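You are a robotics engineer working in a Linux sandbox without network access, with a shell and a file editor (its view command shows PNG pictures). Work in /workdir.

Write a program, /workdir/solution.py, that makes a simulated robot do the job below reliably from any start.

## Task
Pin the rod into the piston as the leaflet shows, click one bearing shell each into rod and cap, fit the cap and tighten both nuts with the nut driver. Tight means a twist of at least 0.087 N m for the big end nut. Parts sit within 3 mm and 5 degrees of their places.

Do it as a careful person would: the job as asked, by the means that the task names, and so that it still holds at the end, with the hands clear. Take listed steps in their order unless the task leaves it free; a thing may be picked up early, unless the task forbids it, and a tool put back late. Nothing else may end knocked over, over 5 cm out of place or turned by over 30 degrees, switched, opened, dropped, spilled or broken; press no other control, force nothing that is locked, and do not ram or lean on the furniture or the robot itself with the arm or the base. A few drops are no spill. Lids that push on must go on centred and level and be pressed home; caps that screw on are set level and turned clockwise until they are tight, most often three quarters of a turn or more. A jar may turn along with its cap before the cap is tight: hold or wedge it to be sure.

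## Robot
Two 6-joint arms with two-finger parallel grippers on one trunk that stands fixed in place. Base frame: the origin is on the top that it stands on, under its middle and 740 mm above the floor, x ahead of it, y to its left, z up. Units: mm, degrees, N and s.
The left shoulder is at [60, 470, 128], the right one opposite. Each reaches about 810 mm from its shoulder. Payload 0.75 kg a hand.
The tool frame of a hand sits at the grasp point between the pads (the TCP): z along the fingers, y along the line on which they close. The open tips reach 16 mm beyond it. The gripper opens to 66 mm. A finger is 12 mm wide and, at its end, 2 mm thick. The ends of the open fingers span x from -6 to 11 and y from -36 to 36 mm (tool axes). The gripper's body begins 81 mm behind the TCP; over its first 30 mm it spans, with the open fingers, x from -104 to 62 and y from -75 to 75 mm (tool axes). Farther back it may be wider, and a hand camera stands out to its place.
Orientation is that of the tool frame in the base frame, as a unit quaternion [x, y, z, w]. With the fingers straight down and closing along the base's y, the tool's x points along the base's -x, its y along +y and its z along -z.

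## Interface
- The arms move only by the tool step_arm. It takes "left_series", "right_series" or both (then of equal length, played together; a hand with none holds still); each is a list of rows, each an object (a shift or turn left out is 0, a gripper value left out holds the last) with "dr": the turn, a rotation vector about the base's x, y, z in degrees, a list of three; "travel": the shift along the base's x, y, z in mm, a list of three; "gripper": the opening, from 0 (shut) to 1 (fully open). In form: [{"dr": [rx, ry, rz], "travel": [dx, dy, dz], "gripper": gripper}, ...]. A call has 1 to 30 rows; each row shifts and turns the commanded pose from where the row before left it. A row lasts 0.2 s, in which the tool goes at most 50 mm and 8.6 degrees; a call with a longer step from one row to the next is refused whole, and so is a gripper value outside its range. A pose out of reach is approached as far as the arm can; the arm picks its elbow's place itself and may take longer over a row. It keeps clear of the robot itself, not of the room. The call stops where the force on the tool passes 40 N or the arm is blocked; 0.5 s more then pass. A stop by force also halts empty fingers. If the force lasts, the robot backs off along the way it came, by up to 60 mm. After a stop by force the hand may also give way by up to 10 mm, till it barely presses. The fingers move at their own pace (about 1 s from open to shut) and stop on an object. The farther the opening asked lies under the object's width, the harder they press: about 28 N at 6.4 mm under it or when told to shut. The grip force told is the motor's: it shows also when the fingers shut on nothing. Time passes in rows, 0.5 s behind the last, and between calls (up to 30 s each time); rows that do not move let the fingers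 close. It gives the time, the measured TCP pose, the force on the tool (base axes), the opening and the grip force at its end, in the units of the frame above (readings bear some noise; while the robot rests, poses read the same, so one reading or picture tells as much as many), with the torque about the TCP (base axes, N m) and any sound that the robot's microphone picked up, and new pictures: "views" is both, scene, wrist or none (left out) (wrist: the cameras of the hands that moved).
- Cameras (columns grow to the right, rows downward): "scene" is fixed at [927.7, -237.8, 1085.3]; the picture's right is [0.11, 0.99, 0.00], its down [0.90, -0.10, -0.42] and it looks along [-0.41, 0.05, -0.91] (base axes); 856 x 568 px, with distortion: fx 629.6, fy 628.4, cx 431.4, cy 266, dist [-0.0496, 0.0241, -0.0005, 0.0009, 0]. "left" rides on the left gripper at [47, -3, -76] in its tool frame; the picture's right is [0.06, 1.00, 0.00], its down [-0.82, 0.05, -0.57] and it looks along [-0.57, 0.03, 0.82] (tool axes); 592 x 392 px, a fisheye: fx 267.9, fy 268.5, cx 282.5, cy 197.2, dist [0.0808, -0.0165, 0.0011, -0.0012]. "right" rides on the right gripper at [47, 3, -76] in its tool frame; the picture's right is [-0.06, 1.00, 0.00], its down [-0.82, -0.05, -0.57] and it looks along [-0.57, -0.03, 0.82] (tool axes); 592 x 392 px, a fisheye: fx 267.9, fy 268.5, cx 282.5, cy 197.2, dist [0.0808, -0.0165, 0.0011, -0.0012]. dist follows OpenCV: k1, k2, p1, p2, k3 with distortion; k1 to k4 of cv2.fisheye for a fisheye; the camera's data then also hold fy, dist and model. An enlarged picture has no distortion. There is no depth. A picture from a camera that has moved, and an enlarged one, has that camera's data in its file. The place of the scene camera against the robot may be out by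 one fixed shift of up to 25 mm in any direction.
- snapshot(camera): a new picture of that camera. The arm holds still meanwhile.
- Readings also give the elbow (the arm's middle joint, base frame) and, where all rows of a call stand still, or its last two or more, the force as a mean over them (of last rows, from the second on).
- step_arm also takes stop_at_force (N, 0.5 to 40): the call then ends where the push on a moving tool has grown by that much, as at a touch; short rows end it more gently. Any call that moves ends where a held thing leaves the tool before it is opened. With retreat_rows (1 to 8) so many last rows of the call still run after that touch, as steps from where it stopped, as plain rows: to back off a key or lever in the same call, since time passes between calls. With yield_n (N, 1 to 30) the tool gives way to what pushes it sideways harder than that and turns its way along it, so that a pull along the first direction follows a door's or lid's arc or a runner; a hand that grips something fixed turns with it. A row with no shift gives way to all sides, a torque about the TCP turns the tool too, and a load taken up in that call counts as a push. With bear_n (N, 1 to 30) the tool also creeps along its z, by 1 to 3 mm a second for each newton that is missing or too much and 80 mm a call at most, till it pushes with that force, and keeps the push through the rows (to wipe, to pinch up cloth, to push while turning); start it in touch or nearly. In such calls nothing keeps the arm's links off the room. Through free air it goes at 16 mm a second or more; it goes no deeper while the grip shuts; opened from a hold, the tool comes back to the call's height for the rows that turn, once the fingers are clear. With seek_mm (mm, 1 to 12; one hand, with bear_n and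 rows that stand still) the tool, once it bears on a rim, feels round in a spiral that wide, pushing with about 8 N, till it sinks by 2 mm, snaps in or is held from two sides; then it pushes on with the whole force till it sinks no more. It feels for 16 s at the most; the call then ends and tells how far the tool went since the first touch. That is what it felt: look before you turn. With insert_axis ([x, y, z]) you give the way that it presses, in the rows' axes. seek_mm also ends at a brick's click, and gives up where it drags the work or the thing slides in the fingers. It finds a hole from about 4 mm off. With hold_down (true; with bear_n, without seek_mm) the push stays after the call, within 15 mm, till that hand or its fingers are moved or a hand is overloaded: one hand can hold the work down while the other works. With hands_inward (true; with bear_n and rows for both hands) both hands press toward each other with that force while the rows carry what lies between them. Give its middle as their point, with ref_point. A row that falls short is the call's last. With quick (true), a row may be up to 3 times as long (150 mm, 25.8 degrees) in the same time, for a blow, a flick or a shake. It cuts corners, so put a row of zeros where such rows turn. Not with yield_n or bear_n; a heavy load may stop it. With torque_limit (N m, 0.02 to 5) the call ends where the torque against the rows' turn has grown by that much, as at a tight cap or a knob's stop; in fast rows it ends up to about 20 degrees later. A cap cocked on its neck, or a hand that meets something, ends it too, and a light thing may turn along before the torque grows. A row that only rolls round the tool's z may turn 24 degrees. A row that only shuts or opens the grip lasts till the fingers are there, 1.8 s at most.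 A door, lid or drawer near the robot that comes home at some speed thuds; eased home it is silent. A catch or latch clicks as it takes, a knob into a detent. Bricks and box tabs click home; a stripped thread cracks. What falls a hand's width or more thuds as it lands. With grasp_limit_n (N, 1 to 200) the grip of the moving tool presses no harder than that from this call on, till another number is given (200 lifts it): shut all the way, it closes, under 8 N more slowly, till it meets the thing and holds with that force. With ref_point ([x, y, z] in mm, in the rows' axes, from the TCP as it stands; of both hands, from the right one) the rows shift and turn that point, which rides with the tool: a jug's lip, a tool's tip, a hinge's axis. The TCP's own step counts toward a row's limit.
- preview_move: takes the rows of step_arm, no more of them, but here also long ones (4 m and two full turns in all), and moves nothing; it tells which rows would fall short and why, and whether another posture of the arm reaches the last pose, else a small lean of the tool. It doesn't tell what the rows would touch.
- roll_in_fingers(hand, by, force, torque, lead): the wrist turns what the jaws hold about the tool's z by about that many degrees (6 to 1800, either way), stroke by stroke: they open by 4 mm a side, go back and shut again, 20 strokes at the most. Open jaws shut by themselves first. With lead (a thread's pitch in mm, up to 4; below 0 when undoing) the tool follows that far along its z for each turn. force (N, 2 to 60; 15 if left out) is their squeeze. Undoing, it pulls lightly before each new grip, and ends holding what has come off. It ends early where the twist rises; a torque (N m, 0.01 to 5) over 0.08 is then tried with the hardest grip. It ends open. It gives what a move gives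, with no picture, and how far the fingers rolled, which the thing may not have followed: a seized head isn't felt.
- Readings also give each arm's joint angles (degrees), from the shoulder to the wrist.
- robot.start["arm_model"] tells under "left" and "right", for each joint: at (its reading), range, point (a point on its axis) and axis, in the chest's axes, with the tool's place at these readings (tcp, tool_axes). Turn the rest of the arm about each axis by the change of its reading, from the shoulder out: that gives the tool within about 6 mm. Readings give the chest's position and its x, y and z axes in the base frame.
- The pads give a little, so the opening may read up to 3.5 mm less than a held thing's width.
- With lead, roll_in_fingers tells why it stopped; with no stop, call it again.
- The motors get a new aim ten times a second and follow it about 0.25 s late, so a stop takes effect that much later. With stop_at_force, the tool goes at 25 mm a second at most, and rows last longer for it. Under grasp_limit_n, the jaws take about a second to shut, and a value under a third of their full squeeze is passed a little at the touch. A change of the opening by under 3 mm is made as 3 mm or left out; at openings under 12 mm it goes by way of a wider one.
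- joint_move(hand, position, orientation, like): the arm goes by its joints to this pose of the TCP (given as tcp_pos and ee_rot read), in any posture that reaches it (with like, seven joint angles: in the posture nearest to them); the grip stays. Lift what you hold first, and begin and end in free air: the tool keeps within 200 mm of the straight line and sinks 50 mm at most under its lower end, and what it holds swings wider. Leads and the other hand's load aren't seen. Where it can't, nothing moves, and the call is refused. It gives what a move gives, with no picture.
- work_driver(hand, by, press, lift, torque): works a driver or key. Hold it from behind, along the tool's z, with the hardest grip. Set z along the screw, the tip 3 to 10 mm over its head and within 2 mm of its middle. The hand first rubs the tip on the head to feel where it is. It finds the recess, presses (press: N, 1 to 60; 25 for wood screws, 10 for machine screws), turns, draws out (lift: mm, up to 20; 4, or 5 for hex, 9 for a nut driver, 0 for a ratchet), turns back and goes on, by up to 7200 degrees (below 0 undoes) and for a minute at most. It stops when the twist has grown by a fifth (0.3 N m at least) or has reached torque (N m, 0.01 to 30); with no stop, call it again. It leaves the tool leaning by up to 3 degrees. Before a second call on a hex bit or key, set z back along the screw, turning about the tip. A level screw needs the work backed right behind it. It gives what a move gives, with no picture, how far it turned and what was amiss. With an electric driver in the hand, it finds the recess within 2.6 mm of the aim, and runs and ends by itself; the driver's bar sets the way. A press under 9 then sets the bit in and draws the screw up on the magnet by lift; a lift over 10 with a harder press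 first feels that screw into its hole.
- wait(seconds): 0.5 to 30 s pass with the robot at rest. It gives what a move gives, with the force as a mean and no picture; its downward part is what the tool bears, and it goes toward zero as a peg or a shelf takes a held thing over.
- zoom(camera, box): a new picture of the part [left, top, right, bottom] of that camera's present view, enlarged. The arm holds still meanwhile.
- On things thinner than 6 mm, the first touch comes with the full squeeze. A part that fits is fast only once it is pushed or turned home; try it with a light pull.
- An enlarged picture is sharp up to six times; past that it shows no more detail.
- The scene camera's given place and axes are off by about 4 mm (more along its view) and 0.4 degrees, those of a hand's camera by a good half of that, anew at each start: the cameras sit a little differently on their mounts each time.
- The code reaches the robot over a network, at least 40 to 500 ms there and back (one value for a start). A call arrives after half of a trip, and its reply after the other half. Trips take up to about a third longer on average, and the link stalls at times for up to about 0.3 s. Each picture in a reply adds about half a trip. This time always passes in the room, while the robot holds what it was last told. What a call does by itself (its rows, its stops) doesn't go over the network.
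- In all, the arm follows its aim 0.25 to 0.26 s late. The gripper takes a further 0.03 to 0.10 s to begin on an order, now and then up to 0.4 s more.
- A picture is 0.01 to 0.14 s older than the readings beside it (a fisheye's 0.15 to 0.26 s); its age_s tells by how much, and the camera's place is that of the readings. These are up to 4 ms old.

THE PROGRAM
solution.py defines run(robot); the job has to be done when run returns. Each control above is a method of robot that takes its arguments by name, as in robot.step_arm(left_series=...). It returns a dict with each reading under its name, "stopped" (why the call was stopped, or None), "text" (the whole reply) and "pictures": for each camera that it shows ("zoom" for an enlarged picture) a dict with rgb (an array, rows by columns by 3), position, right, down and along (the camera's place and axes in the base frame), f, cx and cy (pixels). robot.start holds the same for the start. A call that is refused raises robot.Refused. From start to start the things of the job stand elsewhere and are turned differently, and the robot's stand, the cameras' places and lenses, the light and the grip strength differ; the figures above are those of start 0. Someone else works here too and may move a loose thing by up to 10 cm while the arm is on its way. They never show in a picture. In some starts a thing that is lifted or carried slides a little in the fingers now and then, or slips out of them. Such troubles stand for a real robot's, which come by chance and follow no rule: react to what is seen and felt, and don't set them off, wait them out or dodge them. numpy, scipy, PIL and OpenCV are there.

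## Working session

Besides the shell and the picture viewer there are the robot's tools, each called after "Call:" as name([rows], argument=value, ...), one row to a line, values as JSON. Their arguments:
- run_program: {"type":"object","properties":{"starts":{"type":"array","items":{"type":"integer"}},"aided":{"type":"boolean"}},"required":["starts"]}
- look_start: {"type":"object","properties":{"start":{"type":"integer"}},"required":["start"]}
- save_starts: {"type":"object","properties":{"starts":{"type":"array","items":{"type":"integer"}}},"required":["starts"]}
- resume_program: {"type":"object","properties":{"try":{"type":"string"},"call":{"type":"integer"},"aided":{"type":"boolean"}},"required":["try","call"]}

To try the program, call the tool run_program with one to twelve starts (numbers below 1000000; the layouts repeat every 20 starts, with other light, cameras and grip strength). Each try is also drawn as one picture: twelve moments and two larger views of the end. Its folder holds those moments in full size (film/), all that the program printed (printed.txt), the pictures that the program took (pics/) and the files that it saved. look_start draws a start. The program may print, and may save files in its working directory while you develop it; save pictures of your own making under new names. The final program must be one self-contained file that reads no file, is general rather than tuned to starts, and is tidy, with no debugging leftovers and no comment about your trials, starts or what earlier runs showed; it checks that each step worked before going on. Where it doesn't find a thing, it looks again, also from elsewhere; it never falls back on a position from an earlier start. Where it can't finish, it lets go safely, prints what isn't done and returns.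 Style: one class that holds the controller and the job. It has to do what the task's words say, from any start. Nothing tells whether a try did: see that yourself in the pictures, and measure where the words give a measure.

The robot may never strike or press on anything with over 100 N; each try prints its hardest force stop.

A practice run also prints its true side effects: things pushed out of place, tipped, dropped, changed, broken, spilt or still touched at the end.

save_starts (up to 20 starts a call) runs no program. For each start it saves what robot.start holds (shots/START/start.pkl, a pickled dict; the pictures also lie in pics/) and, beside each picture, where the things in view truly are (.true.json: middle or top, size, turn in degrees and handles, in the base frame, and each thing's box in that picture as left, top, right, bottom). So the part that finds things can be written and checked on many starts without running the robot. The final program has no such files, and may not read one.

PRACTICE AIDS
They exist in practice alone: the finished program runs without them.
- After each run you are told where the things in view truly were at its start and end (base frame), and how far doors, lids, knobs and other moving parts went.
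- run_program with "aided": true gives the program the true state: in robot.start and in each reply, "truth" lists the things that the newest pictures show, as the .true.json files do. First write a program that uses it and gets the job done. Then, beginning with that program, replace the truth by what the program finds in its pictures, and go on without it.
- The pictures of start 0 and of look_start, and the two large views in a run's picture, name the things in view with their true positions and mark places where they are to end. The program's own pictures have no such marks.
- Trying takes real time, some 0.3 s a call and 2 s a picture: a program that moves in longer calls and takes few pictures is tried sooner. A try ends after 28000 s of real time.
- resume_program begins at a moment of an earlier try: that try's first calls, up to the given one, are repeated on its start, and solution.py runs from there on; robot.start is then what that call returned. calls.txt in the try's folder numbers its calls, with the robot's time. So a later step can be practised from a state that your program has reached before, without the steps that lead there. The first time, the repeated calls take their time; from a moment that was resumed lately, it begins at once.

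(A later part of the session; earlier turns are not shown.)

```bash
cd /workdir && ls -la . src dev && cat src/a_geometry.py
```

```text
.:
total 52
drwxr-xr-x  8 agent agent 4096 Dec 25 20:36 .
drwxr-xr-x 22 root  root  4096 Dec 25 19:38 ..
-rw-r--r--  1 agent agent  448 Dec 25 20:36 build.py
drwxr-xr-x  3 agent agent 4096 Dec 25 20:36 dev
-rw-r--r--  1 agent agent 1145 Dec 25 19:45 lay.py
-rw-r--r--  1 agent agent  626 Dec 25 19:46 mont.py
drwxr-xr-x  2 agent agent 4096 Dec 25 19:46 pics
drwxr-xr-x 27 agent agent 4096 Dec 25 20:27 runs
drwxr-xr-x 22 agent agent 4096 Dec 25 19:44 shots
-rw-r--r--  1 agent agent 1186 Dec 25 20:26 solution.py
drwxr-xr-x  2 agent agent 4096 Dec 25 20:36 src
drwxr-xr-x  3 agent agent 4096 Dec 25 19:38 start0

dev:
total 148
drwxr-xr-x 3 agent agent  4096 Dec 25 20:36 .
drwxr-xr-x 8 agent agent  4096 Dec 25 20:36 ..
drwxr-xr-x 2 agent agent  4096 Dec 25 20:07 __pycache__
-rw-r--r-- 1 agent agent   949 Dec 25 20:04 an1.py
-rw-r--r-- 1 agent agent  1204 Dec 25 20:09 an2.py
-rw-r--r-- 1 agent agent   408 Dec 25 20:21 an3.py
-rw-r--r-- 1 agent agent  3287 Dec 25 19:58 ba.py
-rw-r--r-- 1 agent agent  1462 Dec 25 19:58 ba1.py
-rw-r--r-- 1 agent agent   585 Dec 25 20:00 ba2.py
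-rw-r--r-- 1 agent agent   770 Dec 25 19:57 cams0.pkl
-rw-r--r-- 1 agent agent  1452 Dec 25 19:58 cams1.pkl
-rw-r--r-- 1 agent agent  1452 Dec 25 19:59 cams1b.pkl
-rw-r--r-- 1 agent agent 30748 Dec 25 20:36 core.py
-rw-r--r-- 1 agent agent  2788 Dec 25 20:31 fing.pkl
-rw-r--r-- 1 agent agent  4720 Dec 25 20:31 fing.py
-rw-r--r-- 1 agent agent  2992 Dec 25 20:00 fit2.pkl
-rw-r--r-- 1 agent agent 11454 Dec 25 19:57 geo.py
-rw-r--r-- 1 agent agent  1897 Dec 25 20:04 kin.py
-rw-r--r-- 1 agent agent  1153 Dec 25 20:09 plot.py
-rw-r--r-- 1 agent agent  4330 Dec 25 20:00 pmodel.py
-rw-r--r-- 1 agent agent   796 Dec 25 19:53 rec.py
-rw-r--r-- 1 agent agent  2224 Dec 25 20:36 t_scene.py
-rw-r--r-- 1 agent agent  2173 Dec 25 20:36 tools.py
-rw-r--r-- 1 agent agent  2453 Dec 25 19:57 tri0.py
-rw-r--r-- 1 agent agent  3284 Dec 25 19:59 tri1.py
-rw-r--r-- 1 agent agent  2673 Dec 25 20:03 tri2.py

src:
total 44
drwxr-xr-x 2 agent agent  4096 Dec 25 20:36 .
drwxr-xr-x 8 agent agent  4096 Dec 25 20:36 ..
-rw-r--r-- 1 agent agent 11490 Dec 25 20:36 a_geometry.py
-rw-r--r-- 1 agent agent  9969 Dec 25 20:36 b_models.py
-rw-r--r-- 1 agent agent  9289 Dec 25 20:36 c_fit.py
import functools
from types import SimpleNamespace as Record

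import cv2
import numpy as np
from scipy.linalg import block_diag
from scipy.ndimage import maximum_filter
from scipy.spatial.transform import Rotation

X, Y, Z = np.eye(3)


# ---------------------------------------------------------------- poses

def pose(shift=(0, 0, 0), turn=(0, 0, 0)):
    """A 4 x 4 pose from a shift (mm) and a rotation vector (degrees)."""
    out = np.eye(4)
    out[:3, :3] = cv2.Rodrigues(np.radians(np.asarray(turn, float)))[0]
    out[:3, 3] = shift
    return out


def frame(origin, x, y, z):
    out = np.eye(4)
    out[:3] = np.array([x, y, z, origin], float).T
    return out


def inv(T):
    out = np.eye(4)
    out[:3, :3] = T[:3, :3].T
    out[:3, 3] = -T[:3, :3].T @ T[:3, 3]
    return out


def apply(T, points):
    return np.asarray(points, float) @ T[:3, :3].T + T[:3, 3]


def turn_of(T):
    """The rotation vector of a pose, in degrees."""
    return Rotation.from_matrix(T[:3, :3]).as_rotvec(degrees=True)


def twist_of(T):
    """The six numbers from which pose() makes T."""
    return np.r_[T[:3, 3], turn_of(T)]


def unit(v):
    v = np.asarray(v, float)
    return v / np.maximum(np.linalg.norm(v, axis=-1, keepdims=True), 1e-12)


def norm(v):
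    return float(np.linalg.norm(v))


# ---------------------------------------------------------------- shapes

def loft(rings, step=1.5, bare=(), crease=24):
    """A solid through rings of corners: its faces as triangles and points along its edges.

    Rings listed in bare give no edges; edges flatter than crease degrees count as outline only.
    """
    rings = np.array(rings, float)
    along = rings[-1].mean(0) - rings[0].mean(0)
    middle = rings[len(rings) // 2]
    if np.cross(middle, np.roll(middle, -1, 0)).sum(0) @ along < 0:
        rings = rings[:, ::-1]
    ahead = np.roll(rings, -1, 1)
    sides = unit(np.cross(ahead[1:] - rings[:-1], rings[1:] - ahead[:-1]))
    count = rings.shape[1]
    ends = [sign * unit(np.cross(rings[k], ahead[k]).sum(0)) for k, sign in ((0, -1), (-1, 1))]
    normals = np.concatenate([[np.tile(ends[0], (count, 1))], sides, [np.tile(ends[1], (count, 1))]])
    hubs = [np.tile(rings[k].mean(0), (count, 1)) for k in (0, -1)]
    triangles = np.concatenate([
        np.stack([rings[:-1], ahead[:-1], ahead[1:]], 2).reshape(-1, 3, 3),
        np.stack([rings[:-1], ahead[1:], rings[1:]], 2).reshape(-1, 3, 3),
        np.stack([hubs[0], ahead[0], rings[0]], 1), np.stack([hubs[1], rings[-1], ahead[-1]], 1)])
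    facing = np.concatenate([sides.reshape(-1, 3)] * 2 + [normals[0], normals[-1]])
    shown = [k for k in range(len(rings)) if k not in bare]
    edges = np.concatenate([
        np.stack([rings, ahead, normals[:-1], normals[1:]], 2)[shown].reshape(-1, 4, 3),
        np.stack([rings[:-1], rings[1:], sides, np.roll(sides, 1, 1)], 2).reshape(-1, 4, 3)])
    return edge_points(edges, step, crease, triangles, facing)


def edge_points(edges, step, crease, triangles=np.zeros((0, 3, 3)), facing=np.zeros((0, 3))):
    """A shape from edges given as start, end and the normals of the two faces that meet there."""
    counts = np.maximum(1, np.round(np.linalg.norm(edges[:, 1] - edges[:, 0], axis=1) / step)).astype(int)
    a, b, left, right = np.repeat(edges, counts, 0).transpose(1, 0, 2)
    share = np.concatenate([(np.arange(n) + 0.5) / n for n in counts])[:, None]
    return Record(points=a + (b - a) * share, tangents=unit(b - a), left=left, right=right,
                  sharp=(left * right).sum(1) < np.cos(np.radians(crease)),
                  triangles=triangles, facing=facing)


def lift(outline, axis, height):
    """Flat corners as points in the plane at this height along axis 0, 1 or 2."""
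    return np.insert(np.asarray(outline, float), axis, height, axis=1)


def prism(outline, axis, low, high, **options):
    return loft([lift(outline, axis, low), lift(outline, axis, high)], **options)


def rectangle(u0, u1, v0, v1):
    return np.array([(u0, v0), (u1, v0), (u1, v1), (u0, v1)], float)


def block(x0, x1, y0, y1, z0, z1, **options):
    return prism(rectangle(x0, x1, y0, y1), 2, z0, z1, **options)


def arc(radius, start=0, end=360, count=32, centre=(0, 0)):
    angles = np.radians(np.linspace(start, end, count, endpoint=abs(end - start) < 360))
    return np.c_[np.cos(angles), np.sin(angles)] * radius + centre


def lathe(profile, axis, centre=(0, 0), count=32, **options):
    """A turned solid from (radius, height) pairs."""
    return loft([lift(arc(r, count=count, centre=centre), axis, h) for r, h in profile], **options)


def marking(outline, axis, height, side, step=1.5):
    """A closed line on a face, such as the rim of a hole."""
    ring = lift(outline, axis, height)
    normal = np.tile(np.eye(3)[axis] * side, (len(ring), 1))
    shape = edge_points(np.stack([ring, np.roll(ring, -1, 0), normal, normal], 1), step, 0)
    shape.sharp[:] = True
    return shape


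def moved(T, shape):
    R = T[:3, :3].T
    return Record(points=apply(T, shape.points), tangents=shape.tangents @ R, left=shape.left @ R,
                  right=shape.right @ R, sharp=shape.sharp, triangles=apply(T, shape.triangles),
                  facing=shape.facing @ R)


def joined(shapes):
    return Record(**{key: np.concatenate([vars(s)[key] for s in shapes]) for key in vars(shapes[0])})


def trimmed(shape, keep):
    """The same solid with only some of its edge points."""
    return Record(**{key: value if key in ("triangles", "facing") else value[keep]
                     for key, value in vars(shape).items()})


# ---------------------------------------------------------------- pictures

def camera_pose(picture):
    T = frame(picture["position"], picture["right"], picture["down"], picture["along"])
    u, _, v = np.linalg.svd(T[:3, :3])
    T[:3, :3] = u @ v
    return T


def project(picture, points):
    """Pixels of points given in the camera's axes."""
    points = np.asarray(points, float).reshape(-1, 3)
    depth = np.maximum(points[:, 2:], 1e-3)
    flat = points[:, :2] / depth
    k = picture.get("dist")
    if picture.get("model") == "fisheye":
        r = np.maximum(np.linalg.norm(flat, axis=1, keepdims=True), 1e-9)
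        a = np.arctan(r)
        flat = flat / r * a * (1 + k[0] * a ** 2 + k[1] * a ** 4 + k[2] * a ** 6 + k[3] * a ** 8)
    elif k is not None:
        r2 = np.minimum((flat ** 2).sum(1, keepdims=True), 2.0)
        x, y = flat[:, :1], flat[:, 1:]
        flat = (flat * (1 + k[0] * r2 + k[1] * r2 ** 2 + k[4] * r2 ** 3)
                + np.c_[2 * k[2] * x * y + k[3] * (r2 + 2 * x * x), k[2] * (r2 + 2 * y * y) + 2 * k[3] * x * y])
    return flat * [picture["f"], picture.get("fy", picture["f"])] + [picture["cx"], picture["cy"]]


def rays(picture, pixels):
    """Unit directions, in the camera's axes, of pixels."""
    pixels = np.asarray(pixels, float).reshape(-1, 1, 2)
    K = np.array([[picture["f"], 0, picture["cx"]], [0, picture.get("fy", picture["f"]), picture["cy"]], [0, 0, 1]])
    k = np.asarray(picture.get("dist", np.zeros(5)), float)
    undo = cv2.fisheye.undistortPoints if picture.get("model") == "fisheye" else cv2.undistortPoints
    flat = undo(pixels, K, k).reshape(-1, 2)
    return unit(np.c_[flat, np.ones(len(flat))])


def hidden(points, solids, slack=0.6):
    """Which points lie behind one of the solids, all given in the camera's axes."""
    distance = np.linalg.norm(points, axis=1)
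    way = (points / distance[:, None]).astype(np.float32)
    out = np.zeros(len(points), bool)
    for triangles, facing in solids:
        offset = (triangles[:, 0] * facing).sum(1)
        front = (offset < -1e-6) & (triangles[:, :, 2].max(1) > 0)
        if not front.any():
            continue
        corners, facing, offset = triangles[front], facing[front], offset[front]
        centre = corners.reshape(-1, 3).mean(0)
        radius = np.linalg.norm(corners - centre, axis=2).max()
        near = np.nonzero(np.linalg.norm(np.cross(way, centre), axis=1) < radius)[0]
        walls = np.cross(corners, np.roll(corners, -1, 1))
        volume = (walls[:, 0] * corners[:, 2]).sum(1)
        walls = (walls * np.sign(volume)[:, None, None]).astype(np.float32)
        w = way[near]
        i, j = np.nonzero((w @ walls[:, 0].T > 0) & (w @ walls[:, 1].T > 0) & (w @ walls[:, 2].T > 0))
        reach = offset[j] / np.minimum((w[i] * facing[j]).sum(1), -1e-9)
        crossings = -np.sign(volume[j]) * (reach < distance[near[i]] - slack)
        out[near] |= np.bincount(i, crossings, len(near)) > 0.5
    return out


def visible_edges(picture, camera, bodies, spacing=4.0):
    """For each (shape, pose), the numbers of its edge points that the picture should show."""
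    height, width = picture["rgb"].shape[:2]
    back = inv(camera)
    local = [back @ T for _, T in bodies]
    solids = [(apply(L, s.triangles), s.facing @ L[:3, :3].T) for (s, _), L in zip(bodies, local)]
    out = []
    for (shape, _), L in zip(bodies, local):
        sight = unit(shape.points - inv(L)[:3, 3])
        a, b = (sight * shape.left).sum(1), (sight * shape.right).sum(1)
        index = np.nonzero((a * b < 0) | shape.sharp & (np.minimum(a, b) < 0))[0]
        points = apply(L, shape.points[index])
        pixels = project(picture, points)
        keep = ((points[:, 2] > 8) & (unit(points)[:, 2] > 0.3) & (pixels > 4).all(1)
                & (pixels < [width - 5, height - 5]).all(1)
                & (np.abs((sight[index] * shape.tangents[index]).sum(1)) < 0.97))
        index, points, pixels = index[keep], points[keep], pixels[keep]
        keep = ~hidden(points, solids)
        index, pixels = index[keep], pixels[keep]
        out.append(index[np.unique((pixels // spacing) @ [1, 4096], return_index=True)[1]])
    return out


def edge_pixels(picture, L, shape, index):
    """Pixels and picture normals of a shape's edge points, at pose L in the camera's axes."""
    pixels = project(picture, apply(L, shape.points[index]))
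    along = unit(project(picture, apply(L, shape.points[index] + 0.05 * shape.tangents[index])) - pixels)
    return pixels, np.c_[-along[:, 1], along[:, 0]]


def edge_image(picture):
    """The picture as the edge search reads it: dark tones lifted, lightly smoothed."""
    if "tones" not in picture:
        picture["tones"] = cv2.GaussianBlur(16 * np.sqrt(picture["rgb"].astype(np.float32) + 6), (0, 0), 0.7)
    return picture["tones"]


def edge_candidates(picture, pixels, normals, reach, count=4):
    """The strongest edges across each point: their offsets along the normal, and strengths."""
    offsets = np.arange(-reach - 2, reach + 3, dtype=np.float32)
    along = np.c_[normals[:, 1], -normals[:, 0]]
    profile = 0
    for side in (-2.0, -1.0, 0.0, 1.0, 2.0):
        at = ((pixels + side * along)[:, None] + offsets[None, :, None] * normals[:, None]).astype(np.float32)
        profile = profile + cv2.remap(edge_image(picture), at[..., 0], at[..., 1], cv2.INTER_LINEAR,
                                      borderMode=cv2.BORDER_REPLICATE) / 5
    slope = np.sqrt(((profile[:, 2:] - profile[:, :-2]) ** 2).mean(2)) / 2
    before, at, after = slope[:, :-2], slope[:, 1:-1], slope[:, 2:]
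    peaks = np.where((at >= before) & (at > after), at, 0)
    best = np.argsort(-peaks, 1)[:, :count]
    shift = (before - after) / np.minimum(2 * (before - 2 * at + after), -1e-6)
    return (np.take_along_axis(shift.clip(-0.5, 0.5), best, 1) + best - reach,
            np.take_along_axis(peaks, best, 1))
```

```bash
cd /workdir && cat src/b_models.py src/c_fit.py
```

```text
# ---------------------------------------------------------------- the things of the job
# The world is the board's frame: its origin lies on the table under the piston's axis, x runs along
# the wrist pin away from the robot and y along the board towards the nut driver.

BOARD_TOP, PIN_HEIGHT, ROD_LENGTH, STUD_Y, STUD_TOP, CAP_BOSS, NUT_HEIGHT = 15.0, 46.0, 120.0, 31.0, 31.0, 24.0, 9.0
HOMES = {"piston": (0, 0, 0), "rod": (-70, -160, 151.6), "pin": (60, -150, 34.5), "cap": (-70, 160, 48),
         "shell 1": (60, -270, 46.5), "shell 2": (-40, -270, 46.5), "driver": (20, 280, BOARD_TOP)}


def both_sides(outline):
    outline = np.array(outline, float)
    return np.r_[outline, (outline * [-1, 1])[::-1]]


def mirrored(boxes, axis):
    """Boxes (x0, x1, y0, y1, z0, z1) together with their mirror images."""
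    boxes = np.array(boxes, float).reshape(-1, 3, 2)
    images = boxes.copy()
    images[:, axis] = -boxes[:, axis, ::-1]
    return np.r_[boxes, images].reshape(-1, 6)


def shifted(boxes, x, y):
    return np.array(boxes, float).reshape(-1, 6) + [x, x, y, y, 0, 0]


def blind(shape):
    """A solid that only hides what lies behind it."""
    return trimmed(shape, np.zeros(len(shape.points), bool))


def model(shapes, boxes):
    """What a thing looks like, and the boxes that the hands keep out of."""
    return Record(shape=joined(shapes), boxes=np.array(boxes, float).reshape(-1, 6))


def board_model():
    def vee(width, mouth, top, bottom):
        return [(width, BOARD_TOP), (width, top), (mouth, top), (0, bottom), (-mouth, top), (-width, top),
                (-width, BOARD_TOP)]

    def at(name, *shapes):
        return moved(pose((*HOMES[name][:2], 0)), joined(shapes))

    shapes = [prism(rectangle(-170, 130, -340, 340), 2, 0, 13.5, step=4, bare=(0,)),
              marking(rectangle(108.8, 125, -85, 85), 2, 15.2, 1, step=3), block(-46, 46, -56, 56, 15, 29)]
    for s in (-1, 1):
        shapes.append(prism(np.array([(40.2, 29), (56, 29), (56, 161), (44, 161), (40.2, 153)]) * [s, 1], 0, -22, 22))
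        shapes += [prism(np.array([(11.2, 133), (22, 133), (22, 161), (15, 161), (11.2, 153)]) * [t, 1],
                         1, s * 32, s * 40.2) for t in (-1, 1)]
        shapes += [at("rod", block(-20.8, 20.8, s * 27.1, s * 39.7, 15, 129.3)),
                   at("pin", prism(vee(16.4, 8.3, 31, 23), 0, s * 12, s * 20))]
    shapes += [at("rod", block(-20.8, 20.8, -27.1, 27.1, 15, 42.7)), at("cap", block(-15.8, 15.8, -34.9, 34.9, 15, 18.3)),
               at("driver", block(-20, 20, -20, 20, 15, 45), marking(arc(8.65), 2, 45, 1))]
    shapes += [at(name, prism(vee(29.3, 21.2, 37, 16), 0, -6, 6)) for name in ("shell 1", "shell 2")]
    boxes = [[(-900, 900, -1200, 1200, -100, 0), (-170, 130, -340, 340, 0, 15), (-46, 46, -56, 56, 0, 29),
              (57, 63, 137, 143, 0, 20), (57, 63, 187, 193, 0, 20)],
             mirrored([(-22, 22, 40.2, 56, 0, 161), *mirrored([(11.2, 22, 32, 45, 133, 161)], 0)], 1),
             shifted([*mirrored([(-21, 21, 27, 40, 0, 130)], 1), (-21, 21, -40, 40, 0, 43)], *HOMES["rod"][:2]),
             shifted(mirrored([(12, 20, -16.4, 16.4, 0, 31)], 0), *HOMES["pin"][:2]),
             shifted((-16, 16, -35, 35, 0, 19), *HOMES["cap"][:2]),
             shifted((-20, 20, -20, 20, 0, 45), *HOMES["driver"][:2])]
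    boxes += [shifted((-6, 6, -29.3, 29.3, 0, 37), *HOMES[name][:2]) for name in ("shell 1", "shell 2")]
    return model(shapes, np.concatenate(boxes))


def piston_model():
    shapes = [lathe([(36, 15), (36, 30)], 2, count=48)]
    for s in (-1, 1):
        shapes += [prism(both_sides([(16, 30), (16, 55), (8, 62)]), 0, s * 10.8, s * 29),
                   marking(arc(10.15, centre=(0, PIN_HEIGHT)), 0, s * 29, s),
                   marking(arc(9.1, centre=(0, PIN_HEIGHT)), 0, s * 10.8, -s),
                   prism(np.r_[arc(36, 50, 130, 11), arc(31.8, 130, 50, 11)] * [1, s], 2, 30, 67)]
    return model(shapes, [(-36, 36, -25, 25, 15, 30), *mirrored([(10.8, 29, -16, 16, 15, 62)], 0),
                          *mirrored([(-23, 23, 22, 36, 15, 67)], 1)])


def rod_model():
    """Its origin is the middle of the big end; z runs along the studs and x along the bores."""
    big_end = np.r_[[(12, -40.1), (26.3, -21.7), (39, -21.7), (39, 0)], arc(23.5, 0, -180, 25),
                    [(-39, 0), (-39, -21.7), (-26.3, -21.7), (-12, -40.1)]]
    shapes = [prism(big_end, 0, -10, 10, step=1), prism(both_sides([(12, -40.1), (8.1, -106.9)]), 0, -7, 7),
              lathe([(15.5, -10), (15.5, 10)], 0, (0, -ROD_LENGTH), step=1)]
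    for s in (-1, 1):
        shapes += [lathe([(3, 0), (3, STUD_TOP - 1), (2, STUD_TOP)], 2, (0, s * STUD_Y), 16, step=0.7, crease=50),
                   marking(arc(9.1, centre=(0, -ROD_LENGTH)), 0, s * 10, s)]
    return model(shapes, [(-10, 10, -15.5, 15.5, -135.5, -104.5), (-7, 7, -11, 11, -105, -40),
                          (-10, 10, -22, 22, -40, -22),
                          *mirrored([(-10, 10, 22, 39, -22, 0), (-3, 3, 28, 34, 0, STUD_TOP)], 1)])


def cap_model():
    """Its origin is the middle of its bore; z points out of the split face."""
    arch = prism(np.r_[[(17.5, -29), (21.6, -24), (23.51, -24)], arc(23.5, 0, -180, 25),
                       [(-23.51, -24), (-21.6, -24), (-17.5, -29)]], 0, -10, 10, step=1)
    shapes = [trimmed(arch, (np.abs(arch.points[:, 1]) < 23.2) | (arch.points[:, 2] > -3))]
    for s in (-1, 1):
        boss = prism(both_sides([(10, 23.5), (10, 34.9), (5.9, 39)]) * [1, s], 2, -CAP_BOSS, 0, step=1)
        hole = arc(3.45, count=16, centre=(0, s * STUD_Y))
        shapes += [trimmed(boss, np.abs(boss.points[:, 1]) > 23.8), marking(hole, 2, 0, 1), marking(hole, 2, -CAP_BOSS, -1)]
    return model(shapes, [(-10, 10, -21, 21, -29, -22), *mirrored([(-10, 10, 21, 39, -CAP_BOSS, 0)], 1)])


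def shell_model():
    """It lies in its frame as the cap does."""
    return model([prism(np.r_[arc(23.4, 0, -180, 25), arc(21.9, -180, 0, 25)], 0, -10.4, 10.4, step=1)],
                 [(-10.4, 10.4, -15, 15, -23.4, -21.9), *mirrored([(-10.4, 10.4, 17, 23.4, -16, 0)], 1)])


def pin_model():
    return model([lathe([(7.6, -28), (9, -25.75), (9, 25.75), (7.6, 28)], 0, step=1, crease=50)]
                 + [marking(arc(5.43), 0, s * 28, s) for s in (-1, 1)], (-28, 28, -9, 9, -9, 9))


def hexagon(across, height):
    """Its flats face along x."""
    return lift(arc(across / np.sqrt(3), 30, 390, 6), 2, height)


def nut_model():
    return model([loft([hexagon(10, 0), hexagon(10, NUT_HEIGHT)], step=0.5),
                  marking(arc(3.1, count=24), 2, NUT_HEIGHT, 1, step=0.5)], (-5, 5, -5.5, 5.5, 0, NUT_HEIGHT))


def driver_model():
    """Its origin is the mouth of the socket; z runs up to the handle."""
    return model([loft([hexagon(22, 39), hexagon(27.7, 43.6), hexagon(27.7, 93.5), hexagon(22, 98)], crease=50),
                  lathe([(4, 14), (4, 39)], 2), lathe([(7.5, 0), (7.5, 14)], 2, step=1)],
                 [(-14, 14, -15.5, 15.5, 39, 98), (-7.5, 7.5, -7.5, 7.5, 0, 39)])


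def leaflet_model():
    """Its frame lies in its face: the origin is the middle of the foot edge and z runs up the page."""
    card = block(-2, 0, -210, 210, 0, 304, step=6)
    return model([trimmed(card, card.points[:, 0] > -0.5), marking(rectangle(-202, 202, 7, 273), 0, 0.1, 1, step=8)],
                 [(-8, 0, -210, 210, 0, 304), (-90, 0, -210, 210, 0, 130)])


LEAFLET_LEAN = pose((96, 0, 1), (0, -29.5, 0))


# ---------------------------------------------------------------- the hand, in the tool's axes

PAD = np.array([3.3, 0, 16.1])
FINGER_SECTIONS = [(16.1, -1.6, 8.2, 0, 0.8), (0, -7.3, 11.3, 1.7, 7.1), (-25, -16.4, 16.4, 4.3, 19.7),
                   (-40, -21.8, 19, 5.8, 26), (-46, -24, 24, 6.4, 42), (-76, -30, 22, 9, 42)]
FINGER_EDGES = [((8.23, 0.05, 16.43), (-1.6, -0.19, 15.83)), ((-1.6, -0.19, 15.83), (-19.2, 4.72, -32.8)),
                ((9.48, -0.06, 13.9), (15.86, 17.55, -20.9)), ((1.7, 1.9, -2.2), (-10.5, 5.24, -36.3)),
                ((2.1, 1.86, -1.8), (6.01, 4.0, -22.6)), ((9.0, 0.5, 12.3), (15.3, 4.08, -20.9))]
PALM_BOXES = np.array([(-22, 22, -76, 76, -111, -76), (34, 63, -17, 17, -98, -66), (-119, -60, -28, 28, -146, -89),
                       (-62, 36, -26, 26, -200, -105)], float)
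CAMERA_MOUNTS = {"left": pose((47.1, -2.8, -75.5), (-28.07, -26.4, 83.6)),
                 "right": pose((46.94, 2.83, -76.07), (-26.84, -28.52, 90.2))}


def finger_rings(gap, side):
    return np.array([lift(rectangle(x0, x1, side * (gap / 2 + y0), side * (gap / 2 + y1)), 2, z)
                     for z, x0, x1, y0, y1 in FINGER_SECTIONS])


def hand_boxes(gap):
    fingers = [(b[1], b[2], gap / 2 + a[3], gap / 2 + b[4], b[0], a[0])
               for a, b in zip(FINGER_SECTIONS, FINGER_SECTIONS[1:])]
    return np.r_[PALM_BOXES, mirrored(fingers, 1)]


@functools.cache
def hand_shape(gap):
    """The hand as something that hides things."""
    return blind(joined([loft(finger_rings(gap, s) * [1.04, 1, 1] + [0, 0, 0.6], step=99) for s in (-1, 1)]
                        + [block(*box, step=99) for box in PALM_BOXES[[0, 2, 3]]]))


def finger_lines(gap):
    """The edges of the fingers that the hand's own camera always sees."""
    lines = np.array([(np.array(line) + [0, gap / 2, 0]) * [1, s, 1] for line in FINGER_EDGES for s in (-1, 1)])
    shape = edge_points(np.concatenate([lines, np.tile(X, (len(lines), 2, 1))], 1), 1.0, 0)
    shape.sharp[:] = True
    return shape


@functools.cache
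def hand_points(gap):
    """Points all over the hand."""
    points = [loft(finger_rings(gap, s)[:3], step=2.5).points for s in (-1, 1)]
    points += [loft(finger_rings(gap, s)[2:], step=8).points for s in (-1, 1)]
    for box in PALM_BOXES:
        grid = np.stack(np.meshgrid(*[np.linspace(a, b, int((b - a) / 15) + 2) for a, b in box.reshape(3, 2)]), -1)
        grid = grid.reshape(-1, 3)
        points.append(grid[np.isclose(np.repeat(grid, 2, 1), box).any(1)])
    return np.concatenate(points)


# ---------------------------------------------------------------- fitting things to pictures
# Things form a tree: each has a pose in the frame of its parent (None is the world) and a shape. A view
# is a picture with the name of what carries its camera and the camera's pose on that.

def lineage(things, name):
    return [] if name is None else [name] + lineage(things, things[name].parent)


def world_pose(things, name):
    return functools.reduce(np.matmul, [things[n].pose for n in lineage(things, name)[::-1]], np.eye(4))


def spread(shift, turn):
    """A covariance from the doubts in mm and in degrees, each one number or three."""
    return np.diag(np.r_[np.broadcast_to(shift, 3), np.broadcast_to(turn, 3)].astype(float) ** 2)


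def carried(T):
    """The matrix that turns a small twist in a frame into the same move, told in the frame T of it."""
    R = T[:3, :3].T
    out = np.kron(np.eye(2), R)
    out[:3, 3:] = R @ np.cross(np.eye(3), T[:3, 3]).T * np.pi / 180
    return out


def edge_rows(views, things, free, used, spacing):
    """For each view, the model edges that it should show and how they move with the free things."""
    names = [name for name in things if things[name].shape is not None]
    places = {name: world_pose(things, name) for name in things}
    out = []
    for view in views:
        camera = places[view.carrier] @ view.mount
        bodies = [(things[n].shape if n in used else blind(things[n].shape), places[n]) for n in names]
        rows = []
        for name, index in zip(names, visible_edges(view.picture, camera, bodies, spacing)):
            if not len(index):
                continue
            shape, L = things[name].shape, inv(camera) @ places[name]
            pixels, normals = edge_pixels(view.picture, L, shape, index)
            local, points = apply(L, shape.points[index]), apply(places[name], shape.points[index])
            slope = np.stack([((project(view.picture, local + 0.01 * e) - pixels) * normals).sum(1) * 100
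                              for e in camera[:3, :3]], 1)
            J = [np.zeros((len(index), 0))]
            for mover in free:
                sign = (mover in lineage(things, name)) - (mover in lineage(things, view.carrier))
                R, arm = places[mover][:3, :3], points - places[mover][:3, 3]
                J += [sign * slope @ R, sign * np.cross(arm, slope) @ R * np.pi / 180]
            rows.append((pixels, normals, np.concatenate(J, 1), np.full(len(index), name, object)))
        if rows:
            out.append((view.picture, *map(np.concatenate, zip(*rows))))
    return out


def edge_evidence(rows, reach):
    """The edges found near the model's: offsets, how good each is, the Jacobian and the owners."""
    found = [edge_candidates(picture, pixels, normals, reach, 3 + reach // 8) for picture, pixels, normals, _, _ in rows]
    offsets, strength = map(np.concatenate, zip(*found))
    quality = np.minimum(strength / 3.5, 1) ** 2 * (strength / np.maximum(strength.max(1, keepdims=True), 1e-6)) ** 0.3
    return offsets, quality, np.concatenate([r[3] for r in rows]), np.concatenate([r[4] for r in rows])


def settle_on_edges(offsets, quality, J, starts, widths, pull, stiffness):
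    """Robust fits from several starts at once, against a prior at pull: moves, scores and precisions."""
    x, every = starts, np.arange(len(J))
    outer = (J[:, :, None] * J[:, None, :]).reshape(len(J), -1)
    offsets, quality = offsets.astype(np.float32), quality.astype(np.float32)
    for share in (0.5, 0.3, 0.2, 0.12, 0.07, 0.03, 0, 0):
        scale = np.maximum(share * widths, 1.1).astype(np.float32)
        miss = (offsets - (x @ J.T).astype(np.float32)[:, :, None]) / scale[:, None]
        weight = quality / (1 + miss * miss) ** 2
        chosen = weight.argmax(2)
        weight = weight.max(2)
        trust = weight / (3 * scale ** 2)
        precision = (trust @ outer).reshape(len(x), J.shape[1], -1) + stiffness
        x = np.linalg.solve(precision, ((trust * offsets[every, chosen]) @ J + stiffness @ pull)[..., None])[..., 0]
    return x, weight.sum(1) / 2 - ((x - pull) @ stiffness * (x - pull)).sum(1) / 2, precision


def fit(views, things, free, used, search=None, tries=30):
    """Moves the free things (name: covariance of its pose, in its own frame) onto the pictures' edges.

    Only the edges of the used things count. Returns the joint covariance, a score and, for each used thing,
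    the share of its edge points that met an edge and their number.
    """
    prior = block_diag(*free.values())
    stiffness = np.linalg.inv(prior)
    doubt = prior if search is None else block_diag(*[search[name] for name in free])
    expected = {name: things[name].pose for name in free}
    dice = np.random.default_rng(0)
    result = Record(covariance=prior, score=0.0, match={})
    for _ in range(5):
        rows = edge_rows(views, things, list(free), used, 4.0)
        if not rows:
            return result
        J = np.concatenate([r[3] for r in rows])
        widths = np.sqrt((J @ doubt * J).sum(1))
        reach = int(np.clip(2.5 * np.percentile(widths, 80), 4, 48))
        offsets, quality, J, owners = edge_evidence(rows, reach)
        pull = np.concatenate([twist_of(inv(things[name].pose) @ expected[name]) for name in free])
        starts = dice.multivariate_normal(np.zeros(len(pull)), doubt, tries if reach > 5 else 1, check_valid="ignore")
        starts[0] = 0
        moves, scores, precisions = settle_on_edges(offsets, quality, J, starts, widths, pull, stiffness)
        best = scores.argmax()
        for k, name in enumerate(free):
            things[name].pose = things[name].pose @ pose(*moves[best, 6 * k:6 * k + 6].reshape(2, 3))
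        met = ((np.abs(offsets - (J @ moves[best])[:, None]) < 1.3) & (quality > 0.25)).any(1)
        result = Record(covariance=np.linalg.inv(precisions[best]), score=float(scores[best]),
                        match={name: (float(met[owners == name].mean()), int((owners == name).sum()))
                               for name in set(owners)})
        if reach <= 6 and np.percentile(np.abs(J @ moves[best]), 90) < 1.5:
            break
        doubt = 0.05 * doubt + 0.05 * np.outer(moves[best], moves[best]) + result.covariance
    return result


def edge_maps(picture, tolerance):
    """For eight directions, how clearly an edge with that normal passes near each pixel."""
    tones = edge_image(picture)
    gx, gy = (cv2.Sobel(tones, cv2.CV_32F, *order) / 8 for order in ((1, 0), (0, 1)))
    xx, xy, yy = (cv2.GaussianBlur(p.mean(2), (0, 0), 1) for p in (gx * gx, gx * gy, gy * gy))
    maps = []
    for angle in np.arange(8) * np.pi / 8:
        c, s = np.float32([np.cos(angle), np.sin(angle)])
        power = np.maximum(c * c * xx + 2 * c * s * xy + s * s * yy, 0)
        edge = np.minimum(np.sqrt(power) / 6, 1) * (power / (xx + yy + 0.5)) ** 5
        edge = cv2.GaussianBlur(cv2.dilate(edge, np.ones((2 * tolerance + 1,) * 2)), (0, 0), 0.6 * tolerance + 0.3)
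        edge = edge - 0.7 * cv2.blur(edge, (12 * tolerance + 13,) * 2)
        edge[[0, -1]], edge[:, [0, -1]] = 0, 0
        maps.append(edge)
    return np.array(maps)


def search_plane(picture, camera, shape, base, xs, ys, yaws, tolerance, count, points=200):
    """The best few places for a shape that stands at pose(x, y, yaw) @ base, in a picture without distortion."""
    maps = edge_maps(picture, tolerance)
    height, width = maps.shape[1:]
    K = np.array([[picture["f"], 0, picture["cx"]], [0, picture.get("fy", picture["f"]), picture["cy"]], [0, 0, 1]])
    grid = np.stack(np.meshgrid(xs, ys, [0]), -1).reshape(-1, 3).astype(float)
    middle = grid.mean(0)
    offsets = ((grid - middle) @ camera[:3, :3] @ K.T).astype(np.float32)
    everywhere = dict(picture, rgb=np.zeros((9999, 9999, 0)), cx=5000, cy=5000)
    scores = []
    for yaw in yaws:
        T = pose(middle, (0, 0, yaw)) @ base
        index = visible_edges(everywhere, camera, [(shape, T)], 2.0 * tolerance)[0]
        index = index[::len(index) // points + 1]
        normals = edge_pixels(picture, inv(camera) @ T, shape, index)[1]
        bins = np.round(np.arctan2(normals[:, 1], normals[:, 0]) * 8 / np.pi).astype(int) % 8
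        u, v, w = (apply(inv(camera) @ T, shape.points[index]) @ K.T).astype(np.float32).T[:, :, None] + offsets.T[:, None]
        w = np.maximum(w, 1)
        column, row = (u / w + 0.5).clip(0, width - 1).astype(int), (v / w + 0.5).clip(0, height - 1).astype(int)
        scores.append(maps[bins[:, None], row, column].sum(0) / max(len(index), 1))
    scores = np.array(scores).reshape(len(yaws), len(ys), len(xs))
    peaks = np.argwhere(scores == maximum_filter(scores, 5))
    peaks = peaks[np.argsort(-scores[tuple(peaks.T)])[:count]]
    return [(pose((xs[i], ys[j], 0), (0, 0, yaws[k])) @ base, float(scores[k, j, i])) for k, j, i in peaks]


def straightened(picture):
    """The scene picture without its lens distortion."""
    K = np.array([[picture["f"], 0, picture["cx"]], [0, picture.get("fy", picture["f"]), picture["cy"]], [0, 0, 1]])
    flat = {key: value for key, value in picture.items() if key not in ("dist", "model", "tones")}
    return dict(flat, rgb=cv2.undistort(np.ascontiguousarray(picture["rgb"]), K, np.array(picture.get("dist", np.zeros(5)))))
```

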